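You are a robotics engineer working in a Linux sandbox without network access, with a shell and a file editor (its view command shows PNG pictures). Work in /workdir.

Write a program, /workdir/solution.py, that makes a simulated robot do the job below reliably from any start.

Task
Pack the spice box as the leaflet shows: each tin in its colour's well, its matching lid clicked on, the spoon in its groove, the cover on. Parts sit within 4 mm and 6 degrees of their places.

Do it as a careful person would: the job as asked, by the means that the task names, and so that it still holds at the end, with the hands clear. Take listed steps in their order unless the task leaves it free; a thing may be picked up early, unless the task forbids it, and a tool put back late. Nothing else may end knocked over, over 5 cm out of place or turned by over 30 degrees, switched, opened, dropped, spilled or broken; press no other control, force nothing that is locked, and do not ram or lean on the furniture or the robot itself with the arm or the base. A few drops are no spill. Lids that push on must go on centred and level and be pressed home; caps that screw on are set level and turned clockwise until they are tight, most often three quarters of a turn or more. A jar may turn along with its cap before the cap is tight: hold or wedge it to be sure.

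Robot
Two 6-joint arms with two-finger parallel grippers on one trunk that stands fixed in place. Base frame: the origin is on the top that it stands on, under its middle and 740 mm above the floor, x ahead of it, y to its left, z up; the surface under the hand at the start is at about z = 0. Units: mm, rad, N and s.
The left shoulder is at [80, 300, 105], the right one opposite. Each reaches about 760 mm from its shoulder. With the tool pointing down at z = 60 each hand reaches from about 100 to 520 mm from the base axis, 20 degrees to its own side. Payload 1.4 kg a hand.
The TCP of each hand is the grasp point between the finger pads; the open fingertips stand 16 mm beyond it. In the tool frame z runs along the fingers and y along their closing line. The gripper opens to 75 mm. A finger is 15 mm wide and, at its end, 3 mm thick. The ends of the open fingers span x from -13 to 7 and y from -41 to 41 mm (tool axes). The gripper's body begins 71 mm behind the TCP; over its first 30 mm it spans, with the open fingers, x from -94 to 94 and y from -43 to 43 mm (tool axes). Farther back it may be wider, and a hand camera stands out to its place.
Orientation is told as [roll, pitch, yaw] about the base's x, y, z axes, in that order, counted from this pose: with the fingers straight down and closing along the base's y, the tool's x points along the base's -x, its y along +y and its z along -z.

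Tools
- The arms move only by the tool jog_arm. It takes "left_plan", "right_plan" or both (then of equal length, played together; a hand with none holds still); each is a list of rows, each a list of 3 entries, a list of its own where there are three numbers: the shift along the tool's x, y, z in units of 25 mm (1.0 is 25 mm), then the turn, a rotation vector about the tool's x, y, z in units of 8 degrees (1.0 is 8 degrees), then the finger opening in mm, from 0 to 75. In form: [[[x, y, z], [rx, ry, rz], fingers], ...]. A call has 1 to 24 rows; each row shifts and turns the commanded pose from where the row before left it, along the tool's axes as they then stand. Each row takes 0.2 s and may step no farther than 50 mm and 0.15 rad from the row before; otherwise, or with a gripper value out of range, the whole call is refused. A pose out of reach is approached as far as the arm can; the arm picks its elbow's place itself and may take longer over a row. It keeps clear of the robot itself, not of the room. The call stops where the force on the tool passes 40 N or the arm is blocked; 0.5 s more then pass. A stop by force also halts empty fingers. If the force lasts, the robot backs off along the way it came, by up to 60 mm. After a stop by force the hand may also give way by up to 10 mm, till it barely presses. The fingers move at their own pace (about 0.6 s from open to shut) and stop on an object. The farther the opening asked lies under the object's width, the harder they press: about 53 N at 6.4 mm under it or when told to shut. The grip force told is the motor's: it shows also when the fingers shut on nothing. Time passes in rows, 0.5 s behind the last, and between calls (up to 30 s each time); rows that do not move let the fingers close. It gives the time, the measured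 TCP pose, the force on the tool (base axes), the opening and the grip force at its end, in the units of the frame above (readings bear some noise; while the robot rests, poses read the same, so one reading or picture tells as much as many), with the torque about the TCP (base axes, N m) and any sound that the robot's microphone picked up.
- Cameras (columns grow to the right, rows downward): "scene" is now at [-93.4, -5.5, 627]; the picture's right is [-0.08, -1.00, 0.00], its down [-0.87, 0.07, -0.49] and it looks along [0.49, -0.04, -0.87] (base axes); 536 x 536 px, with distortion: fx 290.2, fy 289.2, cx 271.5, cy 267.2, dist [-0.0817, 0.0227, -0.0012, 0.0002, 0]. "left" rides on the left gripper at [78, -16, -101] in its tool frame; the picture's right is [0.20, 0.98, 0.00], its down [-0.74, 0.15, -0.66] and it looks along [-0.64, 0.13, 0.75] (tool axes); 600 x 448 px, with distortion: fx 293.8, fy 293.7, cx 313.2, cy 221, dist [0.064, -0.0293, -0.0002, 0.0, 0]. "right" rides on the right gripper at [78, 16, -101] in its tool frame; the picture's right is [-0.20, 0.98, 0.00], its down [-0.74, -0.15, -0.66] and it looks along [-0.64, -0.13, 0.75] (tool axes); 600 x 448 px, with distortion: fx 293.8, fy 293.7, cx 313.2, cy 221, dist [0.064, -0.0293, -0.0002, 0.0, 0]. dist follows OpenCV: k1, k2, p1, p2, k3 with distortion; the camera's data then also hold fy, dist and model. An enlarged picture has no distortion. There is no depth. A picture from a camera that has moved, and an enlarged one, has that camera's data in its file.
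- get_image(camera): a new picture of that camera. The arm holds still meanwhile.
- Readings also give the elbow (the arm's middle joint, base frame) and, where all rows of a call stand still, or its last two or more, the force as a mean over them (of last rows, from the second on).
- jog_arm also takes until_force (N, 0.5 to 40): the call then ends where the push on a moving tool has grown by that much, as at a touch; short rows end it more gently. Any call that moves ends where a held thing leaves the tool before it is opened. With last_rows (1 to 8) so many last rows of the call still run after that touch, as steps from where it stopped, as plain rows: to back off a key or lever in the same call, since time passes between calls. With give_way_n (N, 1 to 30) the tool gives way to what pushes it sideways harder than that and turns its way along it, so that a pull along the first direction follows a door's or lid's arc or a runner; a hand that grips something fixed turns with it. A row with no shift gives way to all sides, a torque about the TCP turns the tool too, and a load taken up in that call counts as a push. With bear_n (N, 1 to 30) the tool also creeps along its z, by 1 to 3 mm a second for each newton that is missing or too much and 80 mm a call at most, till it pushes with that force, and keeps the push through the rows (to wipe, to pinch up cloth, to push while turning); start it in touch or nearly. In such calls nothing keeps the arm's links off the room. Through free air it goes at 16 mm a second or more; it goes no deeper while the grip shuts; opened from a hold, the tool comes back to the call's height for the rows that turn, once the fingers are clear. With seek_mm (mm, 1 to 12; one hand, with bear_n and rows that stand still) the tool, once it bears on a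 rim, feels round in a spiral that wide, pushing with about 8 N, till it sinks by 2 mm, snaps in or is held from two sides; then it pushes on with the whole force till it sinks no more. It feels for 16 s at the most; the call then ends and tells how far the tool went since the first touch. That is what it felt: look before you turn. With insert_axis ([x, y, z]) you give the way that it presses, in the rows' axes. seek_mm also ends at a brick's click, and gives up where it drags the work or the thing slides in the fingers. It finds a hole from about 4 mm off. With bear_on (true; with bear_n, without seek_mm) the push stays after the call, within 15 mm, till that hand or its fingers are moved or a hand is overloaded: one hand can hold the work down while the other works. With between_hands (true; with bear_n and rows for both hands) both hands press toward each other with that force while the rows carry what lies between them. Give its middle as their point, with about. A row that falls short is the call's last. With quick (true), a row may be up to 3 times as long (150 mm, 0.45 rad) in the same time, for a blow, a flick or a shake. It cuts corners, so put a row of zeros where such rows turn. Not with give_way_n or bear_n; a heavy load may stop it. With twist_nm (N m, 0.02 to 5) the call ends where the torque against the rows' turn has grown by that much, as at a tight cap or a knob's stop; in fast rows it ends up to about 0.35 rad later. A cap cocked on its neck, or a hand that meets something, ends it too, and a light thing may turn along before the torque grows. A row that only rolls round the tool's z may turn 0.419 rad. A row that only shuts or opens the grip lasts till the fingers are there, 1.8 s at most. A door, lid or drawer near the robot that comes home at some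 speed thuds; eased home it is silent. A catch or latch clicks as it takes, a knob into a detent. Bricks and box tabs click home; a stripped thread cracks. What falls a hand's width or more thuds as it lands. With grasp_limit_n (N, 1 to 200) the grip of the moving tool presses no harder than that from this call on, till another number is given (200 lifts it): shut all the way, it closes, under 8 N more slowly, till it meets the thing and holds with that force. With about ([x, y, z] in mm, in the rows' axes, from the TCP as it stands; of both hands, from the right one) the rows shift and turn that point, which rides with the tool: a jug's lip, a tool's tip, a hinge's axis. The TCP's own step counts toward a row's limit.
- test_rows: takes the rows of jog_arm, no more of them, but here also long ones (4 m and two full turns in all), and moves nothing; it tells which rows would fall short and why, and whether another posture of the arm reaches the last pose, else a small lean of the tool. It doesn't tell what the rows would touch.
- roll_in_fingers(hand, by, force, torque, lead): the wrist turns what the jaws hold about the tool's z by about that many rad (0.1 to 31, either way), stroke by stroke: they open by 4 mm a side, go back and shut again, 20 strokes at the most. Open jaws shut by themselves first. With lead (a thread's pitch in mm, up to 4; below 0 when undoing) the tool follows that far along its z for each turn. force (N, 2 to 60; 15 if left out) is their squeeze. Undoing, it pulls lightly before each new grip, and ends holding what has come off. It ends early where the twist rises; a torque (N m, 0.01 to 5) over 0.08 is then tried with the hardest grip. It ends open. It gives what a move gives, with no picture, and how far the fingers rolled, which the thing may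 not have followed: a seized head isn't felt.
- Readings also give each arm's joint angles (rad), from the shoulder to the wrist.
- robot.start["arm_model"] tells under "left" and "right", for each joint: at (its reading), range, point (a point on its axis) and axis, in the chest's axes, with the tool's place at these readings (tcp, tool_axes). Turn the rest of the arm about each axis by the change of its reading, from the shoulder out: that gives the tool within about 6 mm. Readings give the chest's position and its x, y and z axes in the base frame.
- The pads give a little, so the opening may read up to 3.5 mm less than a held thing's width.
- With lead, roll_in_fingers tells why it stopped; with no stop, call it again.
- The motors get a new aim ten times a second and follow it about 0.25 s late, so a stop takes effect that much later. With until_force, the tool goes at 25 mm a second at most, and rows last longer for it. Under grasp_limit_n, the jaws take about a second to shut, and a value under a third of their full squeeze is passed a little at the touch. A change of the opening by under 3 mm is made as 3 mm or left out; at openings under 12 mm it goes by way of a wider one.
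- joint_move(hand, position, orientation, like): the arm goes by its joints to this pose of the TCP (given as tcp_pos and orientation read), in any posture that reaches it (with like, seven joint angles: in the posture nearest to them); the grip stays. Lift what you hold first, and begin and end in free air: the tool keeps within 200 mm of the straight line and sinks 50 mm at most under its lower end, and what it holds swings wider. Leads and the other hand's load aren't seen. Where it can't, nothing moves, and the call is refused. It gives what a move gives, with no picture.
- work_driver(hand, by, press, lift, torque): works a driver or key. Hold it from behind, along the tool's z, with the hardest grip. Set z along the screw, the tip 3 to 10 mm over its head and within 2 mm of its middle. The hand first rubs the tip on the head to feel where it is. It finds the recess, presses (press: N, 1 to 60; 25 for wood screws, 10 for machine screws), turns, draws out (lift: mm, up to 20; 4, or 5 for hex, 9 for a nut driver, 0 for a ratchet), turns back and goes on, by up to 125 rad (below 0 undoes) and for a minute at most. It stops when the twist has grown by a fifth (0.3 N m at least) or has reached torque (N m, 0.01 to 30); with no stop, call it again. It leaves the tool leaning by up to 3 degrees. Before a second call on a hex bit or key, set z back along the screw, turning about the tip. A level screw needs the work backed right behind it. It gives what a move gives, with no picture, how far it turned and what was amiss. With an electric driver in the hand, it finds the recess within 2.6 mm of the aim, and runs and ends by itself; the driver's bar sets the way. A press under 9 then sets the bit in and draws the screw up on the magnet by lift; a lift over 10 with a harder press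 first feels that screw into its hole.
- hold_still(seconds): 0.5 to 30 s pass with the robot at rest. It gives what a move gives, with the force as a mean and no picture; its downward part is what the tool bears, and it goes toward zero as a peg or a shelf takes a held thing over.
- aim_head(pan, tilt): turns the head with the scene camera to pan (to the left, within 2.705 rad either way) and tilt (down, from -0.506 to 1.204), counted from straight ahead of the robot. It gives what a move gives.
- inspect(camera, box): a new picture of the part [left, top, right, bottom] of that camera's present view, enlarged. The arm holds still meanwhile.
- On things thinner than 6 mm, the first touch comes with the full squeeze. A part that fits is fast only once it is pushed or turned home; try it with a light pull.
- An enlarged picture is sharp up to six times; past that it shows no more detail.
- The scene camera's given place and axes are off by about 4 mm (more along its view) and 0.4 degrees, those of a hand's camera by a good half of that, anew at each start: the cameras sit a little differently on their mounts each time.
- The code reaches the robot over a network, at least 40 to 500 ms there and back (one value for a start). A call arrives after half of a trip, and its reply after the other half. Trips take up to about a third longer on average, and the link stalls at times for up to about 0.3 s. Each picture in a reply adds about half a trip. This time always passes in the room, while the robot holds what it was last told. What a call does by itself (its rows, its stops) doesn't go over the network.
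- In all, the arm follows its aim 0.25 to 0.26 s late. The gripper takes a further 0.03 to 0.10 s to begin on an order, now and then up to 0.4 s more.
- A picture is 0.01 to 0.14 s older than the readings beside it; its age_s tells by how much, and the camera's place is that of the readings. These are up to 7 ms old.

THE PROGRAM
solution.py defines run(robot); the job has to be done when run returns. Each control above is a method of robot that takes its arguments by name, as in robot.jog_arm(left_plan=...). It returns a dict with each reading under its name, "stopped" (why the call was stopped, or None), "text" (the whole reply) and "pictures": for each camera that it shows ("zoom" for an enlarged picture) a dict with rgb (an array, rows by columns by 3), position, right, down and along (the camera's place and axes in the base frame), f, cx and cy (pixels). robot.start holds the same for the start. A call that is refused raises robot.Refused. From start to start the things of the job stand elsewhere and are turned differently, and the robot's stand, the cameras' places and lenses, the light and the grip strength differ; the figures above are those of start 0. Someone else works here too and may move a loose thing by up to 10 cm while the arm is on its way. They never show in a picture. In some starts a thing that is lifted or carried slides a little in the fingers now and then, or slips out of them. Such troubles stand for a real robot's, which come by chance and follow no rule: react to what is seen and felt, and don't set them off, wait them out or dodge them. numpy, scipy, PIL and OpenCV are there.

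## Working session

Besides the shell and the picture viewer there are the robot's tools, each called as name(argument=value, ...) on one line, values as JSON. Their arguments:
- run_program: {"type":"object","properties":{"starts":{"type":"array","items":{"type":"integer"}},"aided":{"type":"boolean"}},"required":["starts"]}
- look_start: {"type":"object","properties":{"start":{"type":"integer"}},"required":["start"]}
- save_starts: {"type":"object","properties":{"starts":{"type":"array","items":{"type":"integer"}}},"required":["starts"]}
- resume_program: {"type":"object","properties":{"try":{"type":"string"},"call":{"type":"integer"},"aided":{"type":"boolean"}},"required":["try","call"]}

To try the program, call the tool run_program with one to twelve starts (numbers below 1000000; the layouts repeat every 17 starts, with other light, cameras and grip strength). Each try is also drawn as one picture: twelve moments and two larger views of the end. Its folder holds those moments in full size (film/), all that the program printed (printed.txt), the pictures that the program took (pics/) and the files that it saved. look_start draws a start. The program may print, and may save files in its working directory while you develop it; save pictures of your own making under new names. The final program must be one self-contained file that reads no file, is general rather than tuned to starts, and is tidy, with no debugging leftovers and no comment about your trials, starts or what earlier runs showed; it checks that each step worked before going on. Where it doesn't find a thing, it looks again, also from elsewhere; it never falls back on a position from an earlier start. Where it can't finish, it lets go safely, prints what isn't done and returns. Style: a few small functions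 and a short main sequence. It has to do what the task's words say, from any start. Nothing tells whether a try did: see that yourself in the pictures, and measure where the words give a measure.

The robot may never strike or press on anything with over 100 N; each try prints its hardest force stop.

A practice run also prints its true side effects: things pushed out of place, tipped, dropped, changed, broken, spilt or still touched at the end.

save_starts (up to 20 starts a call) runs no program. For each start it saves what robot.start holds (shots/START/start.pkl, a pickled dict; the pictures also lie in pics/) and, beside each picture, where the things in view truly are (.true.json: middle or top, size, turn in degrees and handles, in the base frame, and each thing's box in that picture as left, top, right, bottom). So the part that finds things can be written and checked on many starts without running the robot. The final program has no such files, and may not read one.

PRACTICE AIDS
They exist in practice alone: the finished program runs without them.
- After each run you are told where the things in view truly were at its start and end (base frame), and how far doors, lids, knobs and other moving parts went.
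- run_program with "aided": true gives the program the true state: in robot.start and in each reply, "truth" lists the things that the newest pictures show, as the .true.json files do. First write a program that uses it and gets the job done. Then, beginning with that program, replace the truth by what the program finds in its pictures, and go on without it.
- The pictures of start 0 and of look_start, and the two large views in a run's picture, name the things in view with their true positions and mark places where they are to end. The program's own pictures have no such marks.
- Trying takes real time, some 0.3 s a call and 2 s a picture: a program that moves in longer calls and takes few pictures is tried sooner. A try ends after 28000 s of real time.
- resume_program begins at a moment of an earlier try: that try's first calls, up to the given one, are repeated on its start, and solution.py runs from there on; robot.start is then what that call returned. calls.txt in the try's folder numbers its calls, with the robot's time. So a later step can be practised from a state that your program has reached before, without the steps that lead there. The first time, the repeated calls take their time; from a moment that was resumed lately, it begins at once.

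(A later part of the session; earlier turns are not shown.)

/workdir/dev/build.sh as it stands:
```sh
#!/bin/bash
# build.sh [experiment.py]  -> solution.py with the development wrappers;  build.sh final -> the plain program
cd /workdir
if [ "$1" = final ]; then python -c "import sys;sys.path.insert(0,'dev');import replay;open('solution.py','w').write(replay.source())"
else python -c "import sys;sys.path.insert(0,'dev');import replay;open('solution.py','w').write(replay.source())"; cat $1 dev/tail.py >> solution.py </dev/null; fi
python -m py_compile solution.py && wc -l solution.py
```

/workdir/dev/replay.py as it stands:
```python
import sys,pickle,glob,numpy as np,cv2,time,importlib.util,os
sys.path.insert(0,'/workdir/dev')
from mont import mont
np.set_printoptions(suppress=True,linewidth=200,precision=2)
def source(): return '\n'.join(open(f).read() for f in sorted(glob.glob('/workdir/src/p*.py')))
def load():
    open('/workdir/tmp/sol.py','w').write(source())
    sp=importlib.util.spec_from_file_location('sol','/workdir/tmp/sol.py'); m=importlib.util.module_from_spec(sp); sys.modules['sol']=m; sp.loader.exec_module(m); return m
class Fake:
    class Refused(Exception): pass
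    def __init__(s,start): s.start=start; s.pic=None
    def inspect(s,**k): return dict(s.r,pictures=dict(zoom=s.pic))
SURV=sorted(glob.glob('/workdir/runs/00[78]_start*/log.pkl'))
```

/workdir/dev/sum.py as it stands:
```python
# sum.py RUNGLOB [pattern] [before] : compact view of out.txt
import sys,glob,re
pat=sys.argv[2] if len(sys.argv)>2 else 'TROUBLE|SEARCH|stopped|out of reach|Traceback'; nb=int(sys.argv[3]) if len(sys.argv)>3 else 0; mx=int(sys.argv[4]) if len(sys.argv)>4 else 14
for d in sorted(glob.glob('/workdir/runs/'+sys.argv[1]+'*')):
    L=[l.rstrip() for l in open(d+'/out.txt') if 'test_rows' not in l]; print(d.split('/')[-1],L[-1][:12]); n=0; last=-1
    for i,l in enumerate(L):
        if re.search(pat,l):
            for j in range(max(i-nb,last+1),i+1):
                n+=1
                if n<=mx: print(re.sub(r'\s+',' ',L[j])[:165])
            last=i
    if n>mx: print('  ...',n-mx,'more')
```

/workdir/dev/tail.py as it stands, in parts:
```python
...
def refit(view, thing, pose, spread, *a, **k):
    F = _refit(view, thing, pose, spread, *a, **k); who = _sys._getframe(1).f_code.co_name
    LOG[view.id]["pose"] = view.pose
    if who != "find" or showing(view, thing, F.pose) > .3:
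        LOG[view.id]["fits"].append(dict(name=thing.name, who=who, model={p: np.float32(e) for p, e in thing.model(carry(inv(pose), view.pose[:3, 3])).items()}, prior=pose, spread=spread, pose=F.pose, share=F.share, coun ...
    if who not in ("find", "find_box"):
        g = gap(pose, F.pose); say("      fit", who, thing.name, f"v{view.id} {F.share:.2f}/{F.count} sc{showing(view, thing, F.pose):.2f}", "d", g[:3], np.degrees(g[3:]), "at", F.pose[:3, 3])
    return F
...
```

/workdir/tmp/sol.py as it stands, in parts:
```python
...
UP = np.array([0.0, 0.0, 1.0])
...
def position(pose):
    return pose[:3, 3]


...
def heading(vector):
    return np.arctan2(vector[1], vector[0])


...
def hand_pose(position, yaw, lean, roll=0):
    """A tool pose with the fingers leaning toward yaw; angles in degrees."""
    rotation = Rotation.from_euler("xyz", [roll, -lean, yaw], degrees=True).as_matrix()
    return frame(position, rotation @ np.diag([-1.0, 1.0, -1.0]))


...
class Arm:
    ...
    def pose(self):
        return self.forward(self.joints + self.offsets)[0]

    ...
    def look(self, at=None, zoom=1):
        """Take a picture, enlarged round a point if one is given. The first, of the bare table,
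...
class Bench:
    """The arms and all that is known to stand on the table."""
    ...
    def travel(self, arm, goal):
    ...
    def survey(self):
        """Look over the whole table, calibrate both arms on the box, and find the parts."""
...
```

run_program(starts=[17,31])

```text
start 17: the program ran to its end; ended at 51 s after 34 calls; force stops 14, the hardest at 56 N; side effects: none; picture: runs/018_start17/film.png
truly, at the start (base frame, mm): spice box middle [394.0, 114.0, 14.0], turned -94.0 degrees; yellow turmeric tin middle [367.0, 268.0, 20.0], turned -83.0 degrees; black pepper tin middle [226.0, -306.0, 20.0], turned -65.0 degrees; red chilli tin middle [433.0, 364.0, 20.0], turned -85.0 degrees; green fennel tin middle [216.0, 248.0, 20.0], turned -75.0 degrees; white salt tin middle [433.0, -402.0, 20.0], turned -90.0 degrees; brown cumin tin middle [352.0, 364.0, 20.0], turned -77.0 degrees; orange sambar tin middle [169.0, -396.0, 20.0], turned -110.0 degrees; purple mustard tin middle [445.0, 290.0, 20.0], turned -82.0 degrees; blue dal tin middle [272.0, 338.0, 20.0], turned -82.0 degrees; spice box cover middle [410.0, -254.0, 40.0], turned -91.0 degrees; yellow tin lid middle [174.0, 175.0, 12.0], turned -13.0 degrees; black tin lid middle [489.0, -47.0, 12.0], turned 21.0 degrees; red tin lid middle [522.0, 283.0, 12.0], turned 9.0 degrees; green tin lid middle [135.0, -82.0, 12.0], turned -20.0 degrees; white tin lid middle [523.0, 360.0, 12.0], turned 6.0 degrees
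truly, at the end (base frame, mm): spice box middle [394.0, 114.0, 14.0], turned -94.0 degrees; yellow turmeric tin middle [367.0, 268.0, 20.0], turned -83.0 degrees; black pepper tin middle [226.0, -306.0, 20.0], turned -65.0 degrees; red chilli tin middle [433.0, 364.0, 20.0], turned -85.0 degrees; green fennel tin middle [216.0, 248.0, 20.0], turned -75.0 degrees; white salt tin middle [433.0, -402.0, 20.0], turned -90.0 degrees; brown cumin tin middle [352.0, 364.0, 20.0], turned -77.0 degrees; orange sambar tin middle [169.0, -396.0, 20.0], turned -110.0 degrees; purple mustard tin middle [445.0, 290.0, 20.0], turned -82.0 degrees; blue dal tin middle [272.0, 338.0, 20.0], turned -82.0 degrees; spice spoon middle [607.0, 169.0, 10.0], turned -79.0 degrees; spice box cover middle [410.0, -254.0, 40.0], turned -91.0 degrees; yellow tin lid middle [174.0, 175.0, 12.0], turned -13.0 degrees; black tin lid middle [489.0, -47.0, 12.0], turned 21.0 degrees; red tin lid middle [522.0, 283.0, 12.0], turned 9.0 degrees; green tin lid middle [135.0, -82.0, 12.0], turned -20.0 degrees

start 31: the program ran to its end; ended at 50 s after 34 calls; force stops 13, the hardest at 54 N; side effects: none; picture: runs/018_start31/film.png
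truly, at the start (base frame, mm): spice box middle [404.0, 101.0, 14.0], turned -87.0 degrees; yellow turmeric tin middle [348.0, 274.0, 20.0], turned -101.0 degrees; black pepper tin middle [356.0, -398.0, 20.0], turned -85.0 degrees; red chilli tin middle [439.0, 375.0, 20.0], turned -85.0 degrees; green fennel tin middle [262.0, 265.0, 20.0], turned -89.0 degrees; white salt tin middle [426.0, -390.0, 20.0], turned -99.0 degrees; brown cumin tin middle [339.0, 359.0, 20.0], turned -82.0 degrees; orange sambar tin middle [260.0, -405.0, 20.0], turned -104.0 degrees; purple mustard tin middle [424.0, 290.0, 20.0], turned -94.0 degrees; blue dal tin middle [251.0, 352.0, 20.0], turned -58.0 degrees; spice spoon middle [578.0, 168.0, 10.0], turned -80.0 degrees; spice box cover middle [401.0, -243.0, 40.0], turned -89.0 degrees; yellow tin lid middle [190.0, 204.0, 12.0], turned 5.0 degrees; black tin lid middle [452.0, -77.0, 12.0], turned -10.0 degrees; red tin lid middle [503.0, 279.0, 12.0], turned 10.0 degrees; white tin lid middle [510.0, 357.0, 12.0], turned 3.0 degrees
truly, at the end (base frame, mm): spice box middle [404.0, 101.0, 14.0], turned -87.0 degrees; yellow turmeric tin middle [348.0, 274.0, 20.0], turned -101.0 degrees; black pepper tin middle [356.0, -398.0, 20.0], turned -85.0 degrees; red chilli tin middle [439.0, 375.0, 20.0], turned -85.0 degrees; green fennel tin middle [262.0, 265.0, 20.0], turned -89.0 degrees; white salt tin middle [426.0, -390.0, 20.0], turned -99.0 degrees; brown cumin tin middle [339.0, 359.0, 20.0], turned -82.0 degrees; orange sambar tin middle [260.0, -405.0, 20.0], turned -104.0 degrees; purple mustard tin middle [424.0, 290.0, 20.0], turned -94.0 degrees; blue dal tin middle [251.0, 352.0, 20.0], turned -58.0 degrees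; spice spoon middle [578.0, 168.0, 10.0], turned -80.0 degrees; spice box cover middle [401.0, -243.0, 40.0], turned -89.0 degrees; yellow tin lid middle [190.0, 204.0, 12.0], turned 5.0 degrees; black tin lid middle [452.0, -77.0, 12.0], turned -10.0 degrees; red tin lid middle [503.0, 279.0, 12.0], turned 10.0 degrees; white tin lid middle [510.0, 357.0, 12.0], turned 3.0 degrees
```

```bash
cd /workdir && cat > tmp/k.py <<'E'
import pickle,numpy as np
np.set_printoptions(suppress=True,precision=2,linewidth=200)
for r in ('17','31'):
    D=pickle.load(open(f'runs/018_start{r}/k.pkl','rb')); T=[];Q=[]
    for tag,q,j,w,J,P in D:
        tau=J.T@np.r_[w[:3]/1000,w[3:]]; T.append(tau); Q.append(j-q)
        if r=='17': print(tag,P[:3,3].round(),w[:3],'dq',((j-q)*1000).round(),'tau',tau)
E
python tmp/k.py | head -22; python dev/sum.py 018_start17 stopped 0 2
```

```text
air [230.  59. 147.] [-0.2 -0.2  0.2] dq [-4.  7.  2. -5. -9. -4.] tau [ 0.11 -0.02 -0.04  0.01 -0.06 -0.01]
air [228.  59.  39.] [ 0.3 -0.7  0.6] dq [  5. -13.  -0.  -2.  -5.   8.] tau [ 0.09 -0.19 -0.39 -0.18 -0.04 -0.03]
press [228.  60.  20.] [-3.3  1.6 14.2] dq [ 10. -28. -31.  51.   6.  11.] tau [ 0.52 -3.45 -2.51  0.38 -0.27  0.06]
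press [228.  60.  19.] [-4.4  4.6 25.1] dq [ 10. -64. -57. 108.   3.  13.] tau [ 0.23 -6.12 -4.34  0.69 -0.13  0.08]
press [228.  61.  20.] [-0.6 -0.7  1.4] dq [0. 0. 0. 0. 0. 0.] tau [ 0.25 -0.39 -0.45 -0.11 -0.15  0.05]
press [228.  61.  21.] [0.7 0.6 0.6] dq [0. 0. 0. 0. 0. 0.] tau [-0.23 -0.1  -0.08  0.05  0.13 -0.07]
press [227.  60.  21.] [-1.3  0.5  4.9] dq [0. 0. 0. 0. 0. 0.] tau [ 0.22 -1.21 -0.92  0.07 -0.14  0.05]
press [227.  61.  21.] [-0.5  0.9  6. ] dq [0. 0. 0. 0. 0. 0.] tau [-0.02 -1.49 -1.24  0.01 -0.03 -0.  ]
press [226.  60.  20.] [0.1 0.3 6. ] dq [0. 0. 0. 0. 0. 0.] tau [-0.05 -1.59 -1.52 -0.18  0.04 -0.03]
press [227.  61.  20.] [-0.9  0.4  7. ] dq [0. 0. 0. 0. 0. 0.] tau [ 0.14 -1.79 -1.57 -0.07 -0.07  0.03]
air [251. -37. 142.] [-1.6  1.1 -1.3] dq [-10.  -0.  23.   3.   7.   5.] tau [ 0.29  0.44  0.87  0.54 -0.11  0.06]
air [249. -38.  34.] [-0.4 -0.8  1. ] dq [-3. -3.  5. -3.  6. -0.] tau [ 0.3  -0.37 -0.46 -0.18 -0.1   0.01]
press [249. -37.  23.] [-0.2  0.2  3.8] dq [0. 0. 0. 0. 0. 0.] tau [ 0.03 -1.35 -1.11 -0.29 -0.   -0.  ]
press [248. -36.  21.] [-7.8 10.9 23.2] dq [ -1. -81. -42. 111.   8.   6.] tau [ 0.55 -7.16 -2.68  0.82 -0.21  0.07]
press [248. -36.  22.] [0.5 1.  1.5] dq [0. 0. 0. 0. 0. 0.] tau [-0.37 -0.51 -0.28 -0.03  0.16 -0.04]
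press [248. -36.  23.] [ 0.6 -1.   1.5] dq [0. 0. 0. 0. 0. 0.] tau [-0.   -0.6  -0.85 -0.37 -0.01 -0.  ]
press [247. -36.  23.] [-0.6  0.7  2.4] dq [0. 0. 0. 0. 0. 0.] tau [ 0.1  -0.77 -0.44 -0.03 -0.03 -0.02]
press [248. -36.  23.] [0.6 0.7 2.1] dq [0. 0. 0. 0. 0. 0.] tau [-0.33 -0.75 -0.59 -0.17  0.15 -0.04]
press [247. -37.  23.] [-1.8  0.8  5. ] dq [0. 0. 0. 0. 0. 0.] tau [ 0.47 -1.67 -1.05 -0.14 -0.2   0.05]
press [248. -36.  22.] [0.1 0.3 0.7] dq [0. 0. 0. 0. 0. 0.] tau [-0.09 -0.23 -0.15 -0.02  0.02  0.01]
air [202.   0. 145.] [-0.5  0.4 -0.5] dq [ -1.   3.  13.  -8.   5. -12.] tau [ 0.12  0.13  0.24  0.13 -0.04 -0.03]
air [200.  -3.  36.] [ 0.3 -0.4  0.7] dq [ -1.  10. -16.   1.  -2.  -3.] tau [-0.01 -0.26 -0.31 -0.11  0.03 -0.01]
018_start17   51.1 #34  
 8.8 #6 > jog_arm {} {'stopped': 'stopped in row 3 (left hand): the force on the tool passed its limit at 43 N (the readings are from after the stop); the commanded 
 10.5 #7 > jog_arm {} {'stopped': 'stopped in row 4 (left hand): the force on the tool passed its limit at 43 N (the readings are from after the stop); the commanded
  ... 12 more
```

```bash
cd /workdir; for r in 20 31; do awk '/advance spoon/{f=1} f' runs/017_start$r/out.txt | grep -v "move . travel\|test_rows" | sed 's/  */ /g; s/ F \[.*//; s/fit //; s/^ *[0-9.]* #[0-9]* //' | cut -c1-120 | grep -v "move . let_go\|move . pick" > tmp/o$r.txt; done; cat tmp/o20.txt; grep "let_go\|press_home\|seat box" tmp/o31.txt
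```

```text
== advance spoon [552.3 174.1 -6.2]
pick left spoon [550.8 181.7 15.3] yaw -76 lean 36 roll -1
look_at spoon v190 0.82/88 sc0.43 d [-1.4 1.4 4.6] [ 1.5 -0.8 1.5] at [550.9 175.5 -1.6]
look_at spoon v191 0.87/92 sc0.41 d [ 0.8 -1.1 -0.9] [-0.7 0.3 0.1] at [551.7 174.4 -2.5]
look_at spoon v192 0.78/83 sc0.29 d [-0.6 -2.7 -1.9] [-0.9 1. -0.3] at [551.1 171.8 -4.4]
look_at_load spoon v193 0.74/46 sc0.35 d [ 0.8 -1.6 0.5] [-0.3 3. -0. ] at [550.8 171.5 19.7]
seat spoon
look_at_load spoon v194 0.78/50 sc0.23 d [ 0.2 -5.2 -3.1] [-1.5 -3. -0. ] at [295.5 102.1 57.8]
seat box v194 0.94/72 sc0.25 d [-0.4 -1. -0. ] [-0.4 0.5 0.1] at [387.1 108.5 -2.1]
move l seat [294.1 119.5 64.7] err [-0.7 0. -0.6] [-0. -0.2 -0.3]
look_at_load spoon v195 0.78/50 sc0.23 d [-0. -1. 0.3] [-2.1 -0.3 -0.7] at [294.6 104.4 41.5]
seat box v195 0.96/80 sc0.27 d [1.4 2.3 0.8] [-0.5 0.1 0.3] at [388.5 110.8 -1.4]
move l seat [295.5 121.8 55.3] err [0. 0.2 0.1] [-0. 0.1 0. ]
look_at_load spoon v196 0.85/52 sc0.18 d [-0.4 -0.1 0.3] [-0.6 0.1 -0.8] at [296.2 107.3 33.2]
seat box v196 0.98/80 sc0.18 d [-1.1 -1.6 -0.2] [-0.4 0. -0.3] at [387.4 109.2 -1.5]
move l press_home [294.8 120.4 34.8] err [ 0.8 -2.7 6.9] [-1. -0.3 -0.2]
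let_go yaw -87 lean 32 roll 0 in box [3.1 0.7 1.2]
confirm spoon v197 0.78/80 sc0.20 d [ 0.5 3.1 -3.4] [-1. 3.6 1.3] at [296.9 106.1 16.4]
== advance cover [ 393. -235.9 -2.2]
pick right cover [ 390.6 -236.8 74.1] yaw 13 lean 19 roll 0
look_at cover v198 0.95/131 sc0.43 d [-1. 4.7 -0.6] [ 0.1 -0.1 0.3] at [ 392. -231.2 -2.8]
look_at cover v199 0.93/127 sc0.41 d [ 0.5 -0.2 -0.2] [-0.1 0. -0. ] at [ 392.6 -231.4 -3. ]
look_at cover v200 0.95/115 sc0.34 d [ 0.2 -1.5 0.2] [-0. -0.1 -0.1] at [ 392.7 -232.9 -2.8]
look_at_load cover v201 0.97/103 sc0.33 d [ 0.6 -0.5 0.1] [ 0. -0.3 -0.1] at [ 382. -234.3 13. ]
set_down cover [ 260. -160. -2.3]
look_at_load cover v202 0.94/99 sc0.31 d [-0.4 0.5 0.4] [ 0.1 -0. 0.1] at [ 252.9 -161.3 38. ]
move r set_down [ 255.4 -160. 86. ] err [-6.1 -3.7 -4.5] [-0.7 1.6 0.1]
move r set_down [ 255.4 -160. 66. ] err [-7.6 -2.8 10.8] [-0.8 1.5 0.2]
let_go yaw 12 lean 18 roll -0 in box [-146.7 -268.1 -15.2]
== advance cover [ 260. -160. -2.3]
pick left cover [ 258.3 -155.9 73.9] yaw -68 lean 20 roll 0
look_at cover v203 0.95/127 sc0.23 d [-9.4 -7.4 4.4] [-0.7 0.8 0.5] at [ 250.6 -167.4 2.1]
look_at cover v204 0.93/119 sc0.20 d [0.2 0.1 0.7] [-0.2 -0.1 0.1] at [ 250.8 -167.3 2.8]
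look_at cover v205 0.87/102 sc0.14 d [ 1. 1. -0.1] [ 0.1 -0. 0.1] at [ 251.9 -166.3 2.8]
look_at_load cover v206 0.71/75 sc0.11 d [ 2.4 -5. -3.1] [-1.1 -0.3 -0.2] at [ 250.3 -161.6 10.8]
seat cover
look_at_load cover v207 0.77/82 sc0.05 d [ 0.8 -0.1 -0.1] [ 0.1 -0.1 -0.1] at [382.4 116.1 49.1]
seat box v207 0.86/148 sc0.05 d [ 1.5 -0.4 0.5] [-0.3 0.9 0.2] at [388.9 108.8 -1. ]
move l seat [387.1 117.4 121.8] err [-2.2 1.8 -2.1] [0.5 0.6 0.2]
look_at_load cover v208 0.76/80 sc0.05 d [0.3 1.1 0.2] [0.1 0. 0.1] at [386.5 112.6 40. ]
seat box v208 0.89/134 sc0.02 d [-0.1 0.1 -0.8] [-0.4 0.8 0.1] at [388.8 108.9 -1.8]
move l seat [386.7 116.8 111.6] err [-2.1 0.1 -1. ] [ 0.4 0.6 -0.2]
look_at_load cover v209 0.84/79 sc0.07 d [-2.2 4. 1.9] [-0.3 0.8 0.3] at [383.8 113.6 32.9]
seat box v209 0.89/134 sc0.05 d [-0. -0.6 0.2] [-0.3 0.7 -0.1] at [388.8 108.3 -1.7]
move l seat [388.3 112.3 108.3] err [-0.6 0.9 0.1] [0.2 0.2 0. ]
look_at_load cover v210 0.86/83 sc0.05 d [ 0.2 0.8 -0.4] [ 0.5 -0.4 -0.6] at [388.3 110.2 31. ]
seat box v210 0.90/122 sc0.05 d [-0.6 -1.1 -0.2] [-0.4 0.7 -0.2] at [388.1 107.1 -1.8]
move l seat [388.5 111.3 108.4] err [ 2.2 0.8 -1.1] [ 0.2 -0.3 0.3]
move l press_home [388.5 111.3 84.4] err [-0.4 0. 5.9] [ 0.3 0.1 -0.3]
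let_go yaw -67 lean 19 roll -0 in box [-0.5 0.4 -0.1]
confirm cover v211 0.97/130 sc0.27 d [1. 0.5 0.1] [-0.3 0.2 0.7] at [388.9 108.2 13.2]
seat box v202 0.98/64 sc0.20 d [-1.1 -0.1 0.1] [-0.2 0.7 0. ] at [393.3 91.3 -4.1]
seat box v203 0.97/65 sc0.20 d [ 0.2 -0.1 0.7] [-0.4 0.2 0. ] at [393.5 91.3 -3.4]
seat box v204 0.98/83 sc0.25 d [ 0. 0.2 -0.2] [-0.4 -0. -0. ] at [393.5 91.4 -3.6]
seat box v205 0.99/82 sc0.27 d [0. 0.5 0.4] [-0.4 -0.1 0. ] at [393.5 91.9 -3.2]
move l press_home [299.9 103.5 37.5] err [ 0.7 -2. 4.9] [-0.8 0.1 0. ]
let_go yaw -88 lean 33 roll 1 in box [ 2.4 0.6 -0.9]
let_go yaw 12 lean 18 roll -1 in box [-151.5 -252. -18.5]
seat box v216 0.83/131 sc0.11 d [ 1.9 -1.1 -0.5] [-0.2 0.7 0.3] at [395.4 90.8 -3.7]
seat box v217 0.85/120 sc0.01 d [-0.1 0.5 -0.8] [-0.2 0.6 0.1] at [395.3 91.3 -4.5]
seat box v218 0.81/101 sc0.03 d [-0.7 -1.5 -0.1] [-0.3 0.6 -0.3] at [394.5 89.8 -4.6]
seat box v219 0.86/110 sc0.04 d [ 0.4 -0.3 0.6] [-0.4 0.7 -0.1] at [394.9 89.5 -4. ]
move l press_home [395.3 93.1 83. ] err [-0.1 0.8 5.3] [ 0.4 0.2 -0.1]
let_go yaw -67 lean 19 roll -0 in box [-0.2 1.3 -0.7]
```

```bash
cd /workdir && python dev/show.py 017_start20 190 193 196 197 206 209
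```

```text
(no output)
```

View /workdir/tmp/a.png

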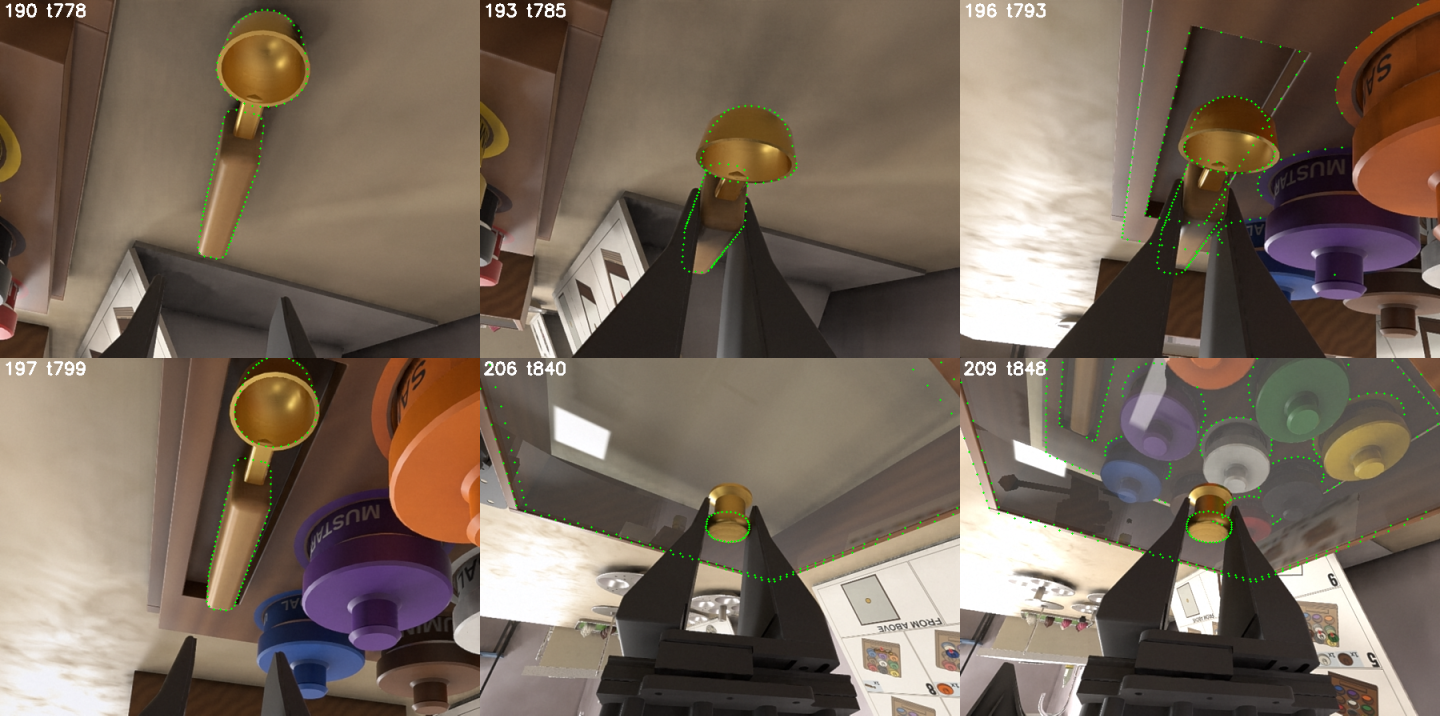

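```bash
cd /workdir && python - <<'E'
import json,glob
for k in (3,14,5):
  seen={}
  for f in glob.glob(f'shots/{k}/**/*.true.json',recursive=True):
    d=json.load(open(f)); d=d if isinstance(d,list) else d.get('things',d)
    for t in d: seen[t['name']]=t
  for n in ('spice spoon','spice box cover','spice box'):
    if n in seen: print({a:b for a,b in seen[n].items() if a!='box'})
E
cat > dev/e5.py <<'E'


def run(robot):
    B = Bench(robot); B.survey(); A = B.left; sp = B.parts[-2]; p = position(sp.pose); yaw = np.degrees(heading(sp.pose[:3, 0]))
    for dyaw, lean, back, z in ((90, 35, 40, 90), (90, 15, 110, 140), (60, 35, 10, 80), (30, 35, 0, 80), (0, 35, 0, 90), (0, 40, 0, 50)):
        y = np.radians(yaw + dyaw)
        B.travel(A, hand_pose(p - back * np.array([np.cos(y), np.sin(y), 0]) + UP * z, yaw + dyaw, lean))
        v = A.look(p + UP * 8, 2.8 if back < 100 else 4); refit(v, sp, sp.pose, (5, 5, 3, 1, 1, 3))
E
dev/build.sh dev/e5.py
```

```text
{'name': 'spice spoon', 'centre': [560.0, 170.0, 10.0], 'size': [102.0, 21.0, 19.0], 'yaw': -76.0, 'tilt': 0, 'foot_top_z': [0.0, 19.0]}
{'name': 'spice box cover', 'centre': [399.0, -238.0, 40.0], 'size': [208.0, 242.0, 80.0], 'yaw': -88.0, 'tilt': 0, 'foot_top_z': [0.0, 80.0]}
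{'name': 'spice box', 'centre': [396.0, 108.0, 14.0], 'size': [208.0, 242.0, 28.0], 'yaw': -89.0, 'tilt': 0, 'foot_top_z': [0.0, 28.0]}
{'name': 'spice spoon', 'centre': [578.0, 168.0, 10.0], 'size': [102.0, 21.0, 19.0], 'yaw': -80.0, 'tilt': 0, 'foot_top_z': [0.0, 19.0]}
{'name': 'spice box cover', 'centre': [401.0, -243.0, 40.0], 'size': [208.0, 242.0, 80.0], 'yaw': -89.0, 'tilt': 0, 'foot_top_z': [0.0, 80.0]}
{'name': 'spice box', 'centre': [404.0, 101.0, 14.0], 'size': [208.0, 242.0, 28.0], 'yaw': -87.0, 'tilt': 0, 'foot_top_z': [0.0, 28.0]}
{'name': 'spice spoon', 'centre': [586.0, 177.0, 10.0], 'size': [102.0, 21.0, 19.0], 'yaw': -57.0, 'tilt': 0, 'foot_top_z': [0.0, 19.0]}
{'name': 'spice box cover', 'centre': [403.0, -224.0, 40.0], 'size': [208.0, 242.0, 80.0], 'yaw': -86.0, 'tilt': 0, 'foot_top_z': [0.0, 80.0]}
{'name': 'spice box', 'centre': [397.0, 111.0, 14.0], 'size': [208.0, 242.0, 28.0], 'yaw': -87.0, 'tilt': 0, 'foot_top_z': [0.0, 28.0]}
1084 solution.py
```

run_program(starts=[20])

```text
start 20: the program ran to its end; ended at 122 s after 54 calls; force stops 0; side effects: none; picture: runs/019_start20/film.png
truly, at the start (base frame, mm): spice box middle [396.0, 108.0, 14.0], turned -89.0 degrees; yellow turmeric tin middle [347.0, 273.0, 20.0], turned -90.0 degrees; black pepper tin middle [340.0, -391.0, 20.0], turned -85.0 degrees; red chilli tin middle [442.0, 385.0, 20.0], turned -114.0 degrees; green fennel tin middle [228.0, 280.0, 20.0], turned -110.0 degrees; white salt tin middle [407.0, -388.0, 20.0], turned -93.0 degrees; brown cumin tin middle [359.0, 370.0, 20.0], turned -103.0 degrees; orange sambar tin middle [218.0, -366.0, 20.0], turned -99.0 degrees; purple mustard tin middle [442.0, 290.0, 20.0], turned -76.0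 degrees; blue dal tin middle [241.0, 380.0, 20.0], turned -99.0 degrees; spice spoon middle [560.0, 170.0, 10.0], turned -76.0 degrees; spice box cover middle [399.0, -238.0, 40.0], turned -88.0 degrees; yellow tin lid middle [184.0, 207.0, 12.0], turned 12.0 degrees; black tin lid middle [491.0, -72.0, 12.0], turned 22.0 degrees; red tin lid middle [512.0, 273.0, 12.0], turned 0.0 degrees; green tin lid middle [102.0, -107.0, 12.0], turned 34.0 degrees
truly, at the end (base frame, mm): spice box middle [396.0, 108.0, 14.0], turned -89.0 degrees; yellow turmeric tin middle [347.0, 273.0, 20.0], turned -90.0 degrees; black pepper tin middle [340.0, -391.0, 20.0], turned -85.0 degrees; red chilli tin middle [442.0, 385.0, 20.0], turned -114.0 degrees; green fennel tin middle [228.0, 280.0, 20.0], turned -110.0 degrees; white salt tin middle [407.0, -388.0, 20.0], turned -93.0 degrees; brown cumin tin middle [359.0, 370.0, 20.0], turned -103.0 degrees; orange sambar tin middle [218.0, -366.0, 20.0], turned -99.0 degrees; purple mustard tin middle [442.0, 290.0, 20.0], turned -76.0 degrees; spice spoon middle [560.0, 170.0, 10.0], turned -76.0 degrees; spice box cover middle [399.0, -238.0, 40.0], turned -88.0 degrees; yellow tin lid middle [184.0, 207.0, 12.0], turned 12.0 degrees; black tin lid middle [491.0, -72.0, 12.0], turned 22.0 degrees; red tin lid middle [512.0, 273.0, 12.0], turned 0.0 degrees; green tin lid middle [102.0, -107.0, 12.0], turned 34.0 degrees; white tin lid middle [522.0, 379.0, 12.0], turned 0.0 degrees
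```

```bash
cd /workdir && python dev/show.py 019_start20 20 21 22 23 24 25
```

```text
(no output)
```

View /workdir/tmp/a.png

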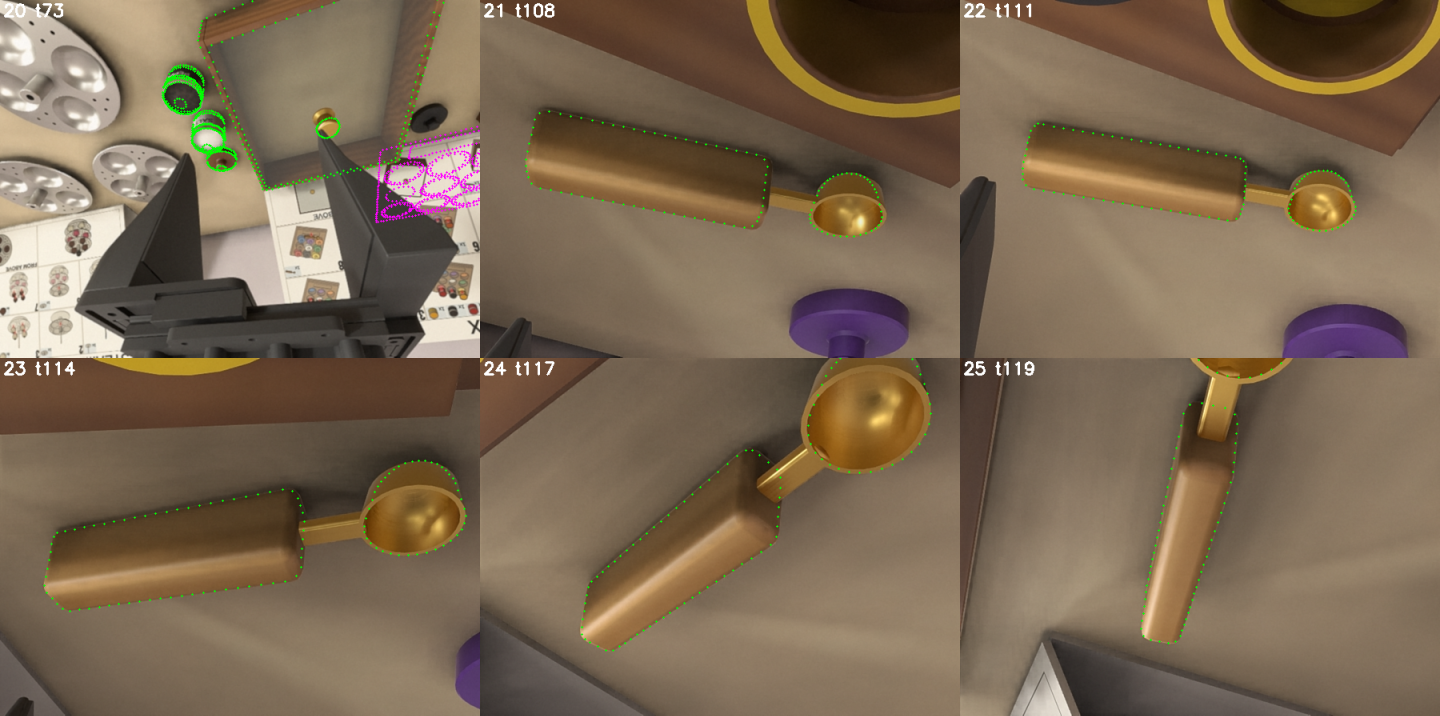

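```bash
cd /workdir && ls . dev src tmp | head -150 && wc -l src/*
```

```text
.:
__pycache__
dev
pics
runs
shots
solution.py
src
src_v1
src_v2
src_v3
start0
tmp

dev:
an1.py
an2.py
base_exp.py
build.sh
cam.py
core.py
dry.py
e1.py
e2.py
e3.py
e4.py
e5.py
ed.py
kin.py
mont.py
replay.py
show.py
sum.py
surv.py
surveyed.py
tail.py

src:
p1_base.py
p2_models.py
p3_vision.py
p4_arm.py
p5_task.py

tmp:
a.png
b.png
boxfits.pkl
bx.py
bx2.py
bx3.py
c.py
cov.py
cov2.py
det.pkl
dims.py
g.py
g2.py
j.py
k.py
m.py
m0.png
m1.png
o20.txt
o31.txt
refit.py
sol.py
surv.pkl
sv.py
t1.py
t10.py
t11.py
t12.py
t2.py
t3.py
t4.py
t5.py
t6.py
t7.py
t8.py
t9.py
tab.py
tgt.py
true_003_0.pkl
true_003_14.pkl
true_003_8.pkl
w.py
w2.py
w3.py
  124 src/p1_base.py
  198 src/p2_models.py
  186 src/p3_vision.py
  176 src/p4_arm.py
  313 src/p5_task.py
  997 total
```

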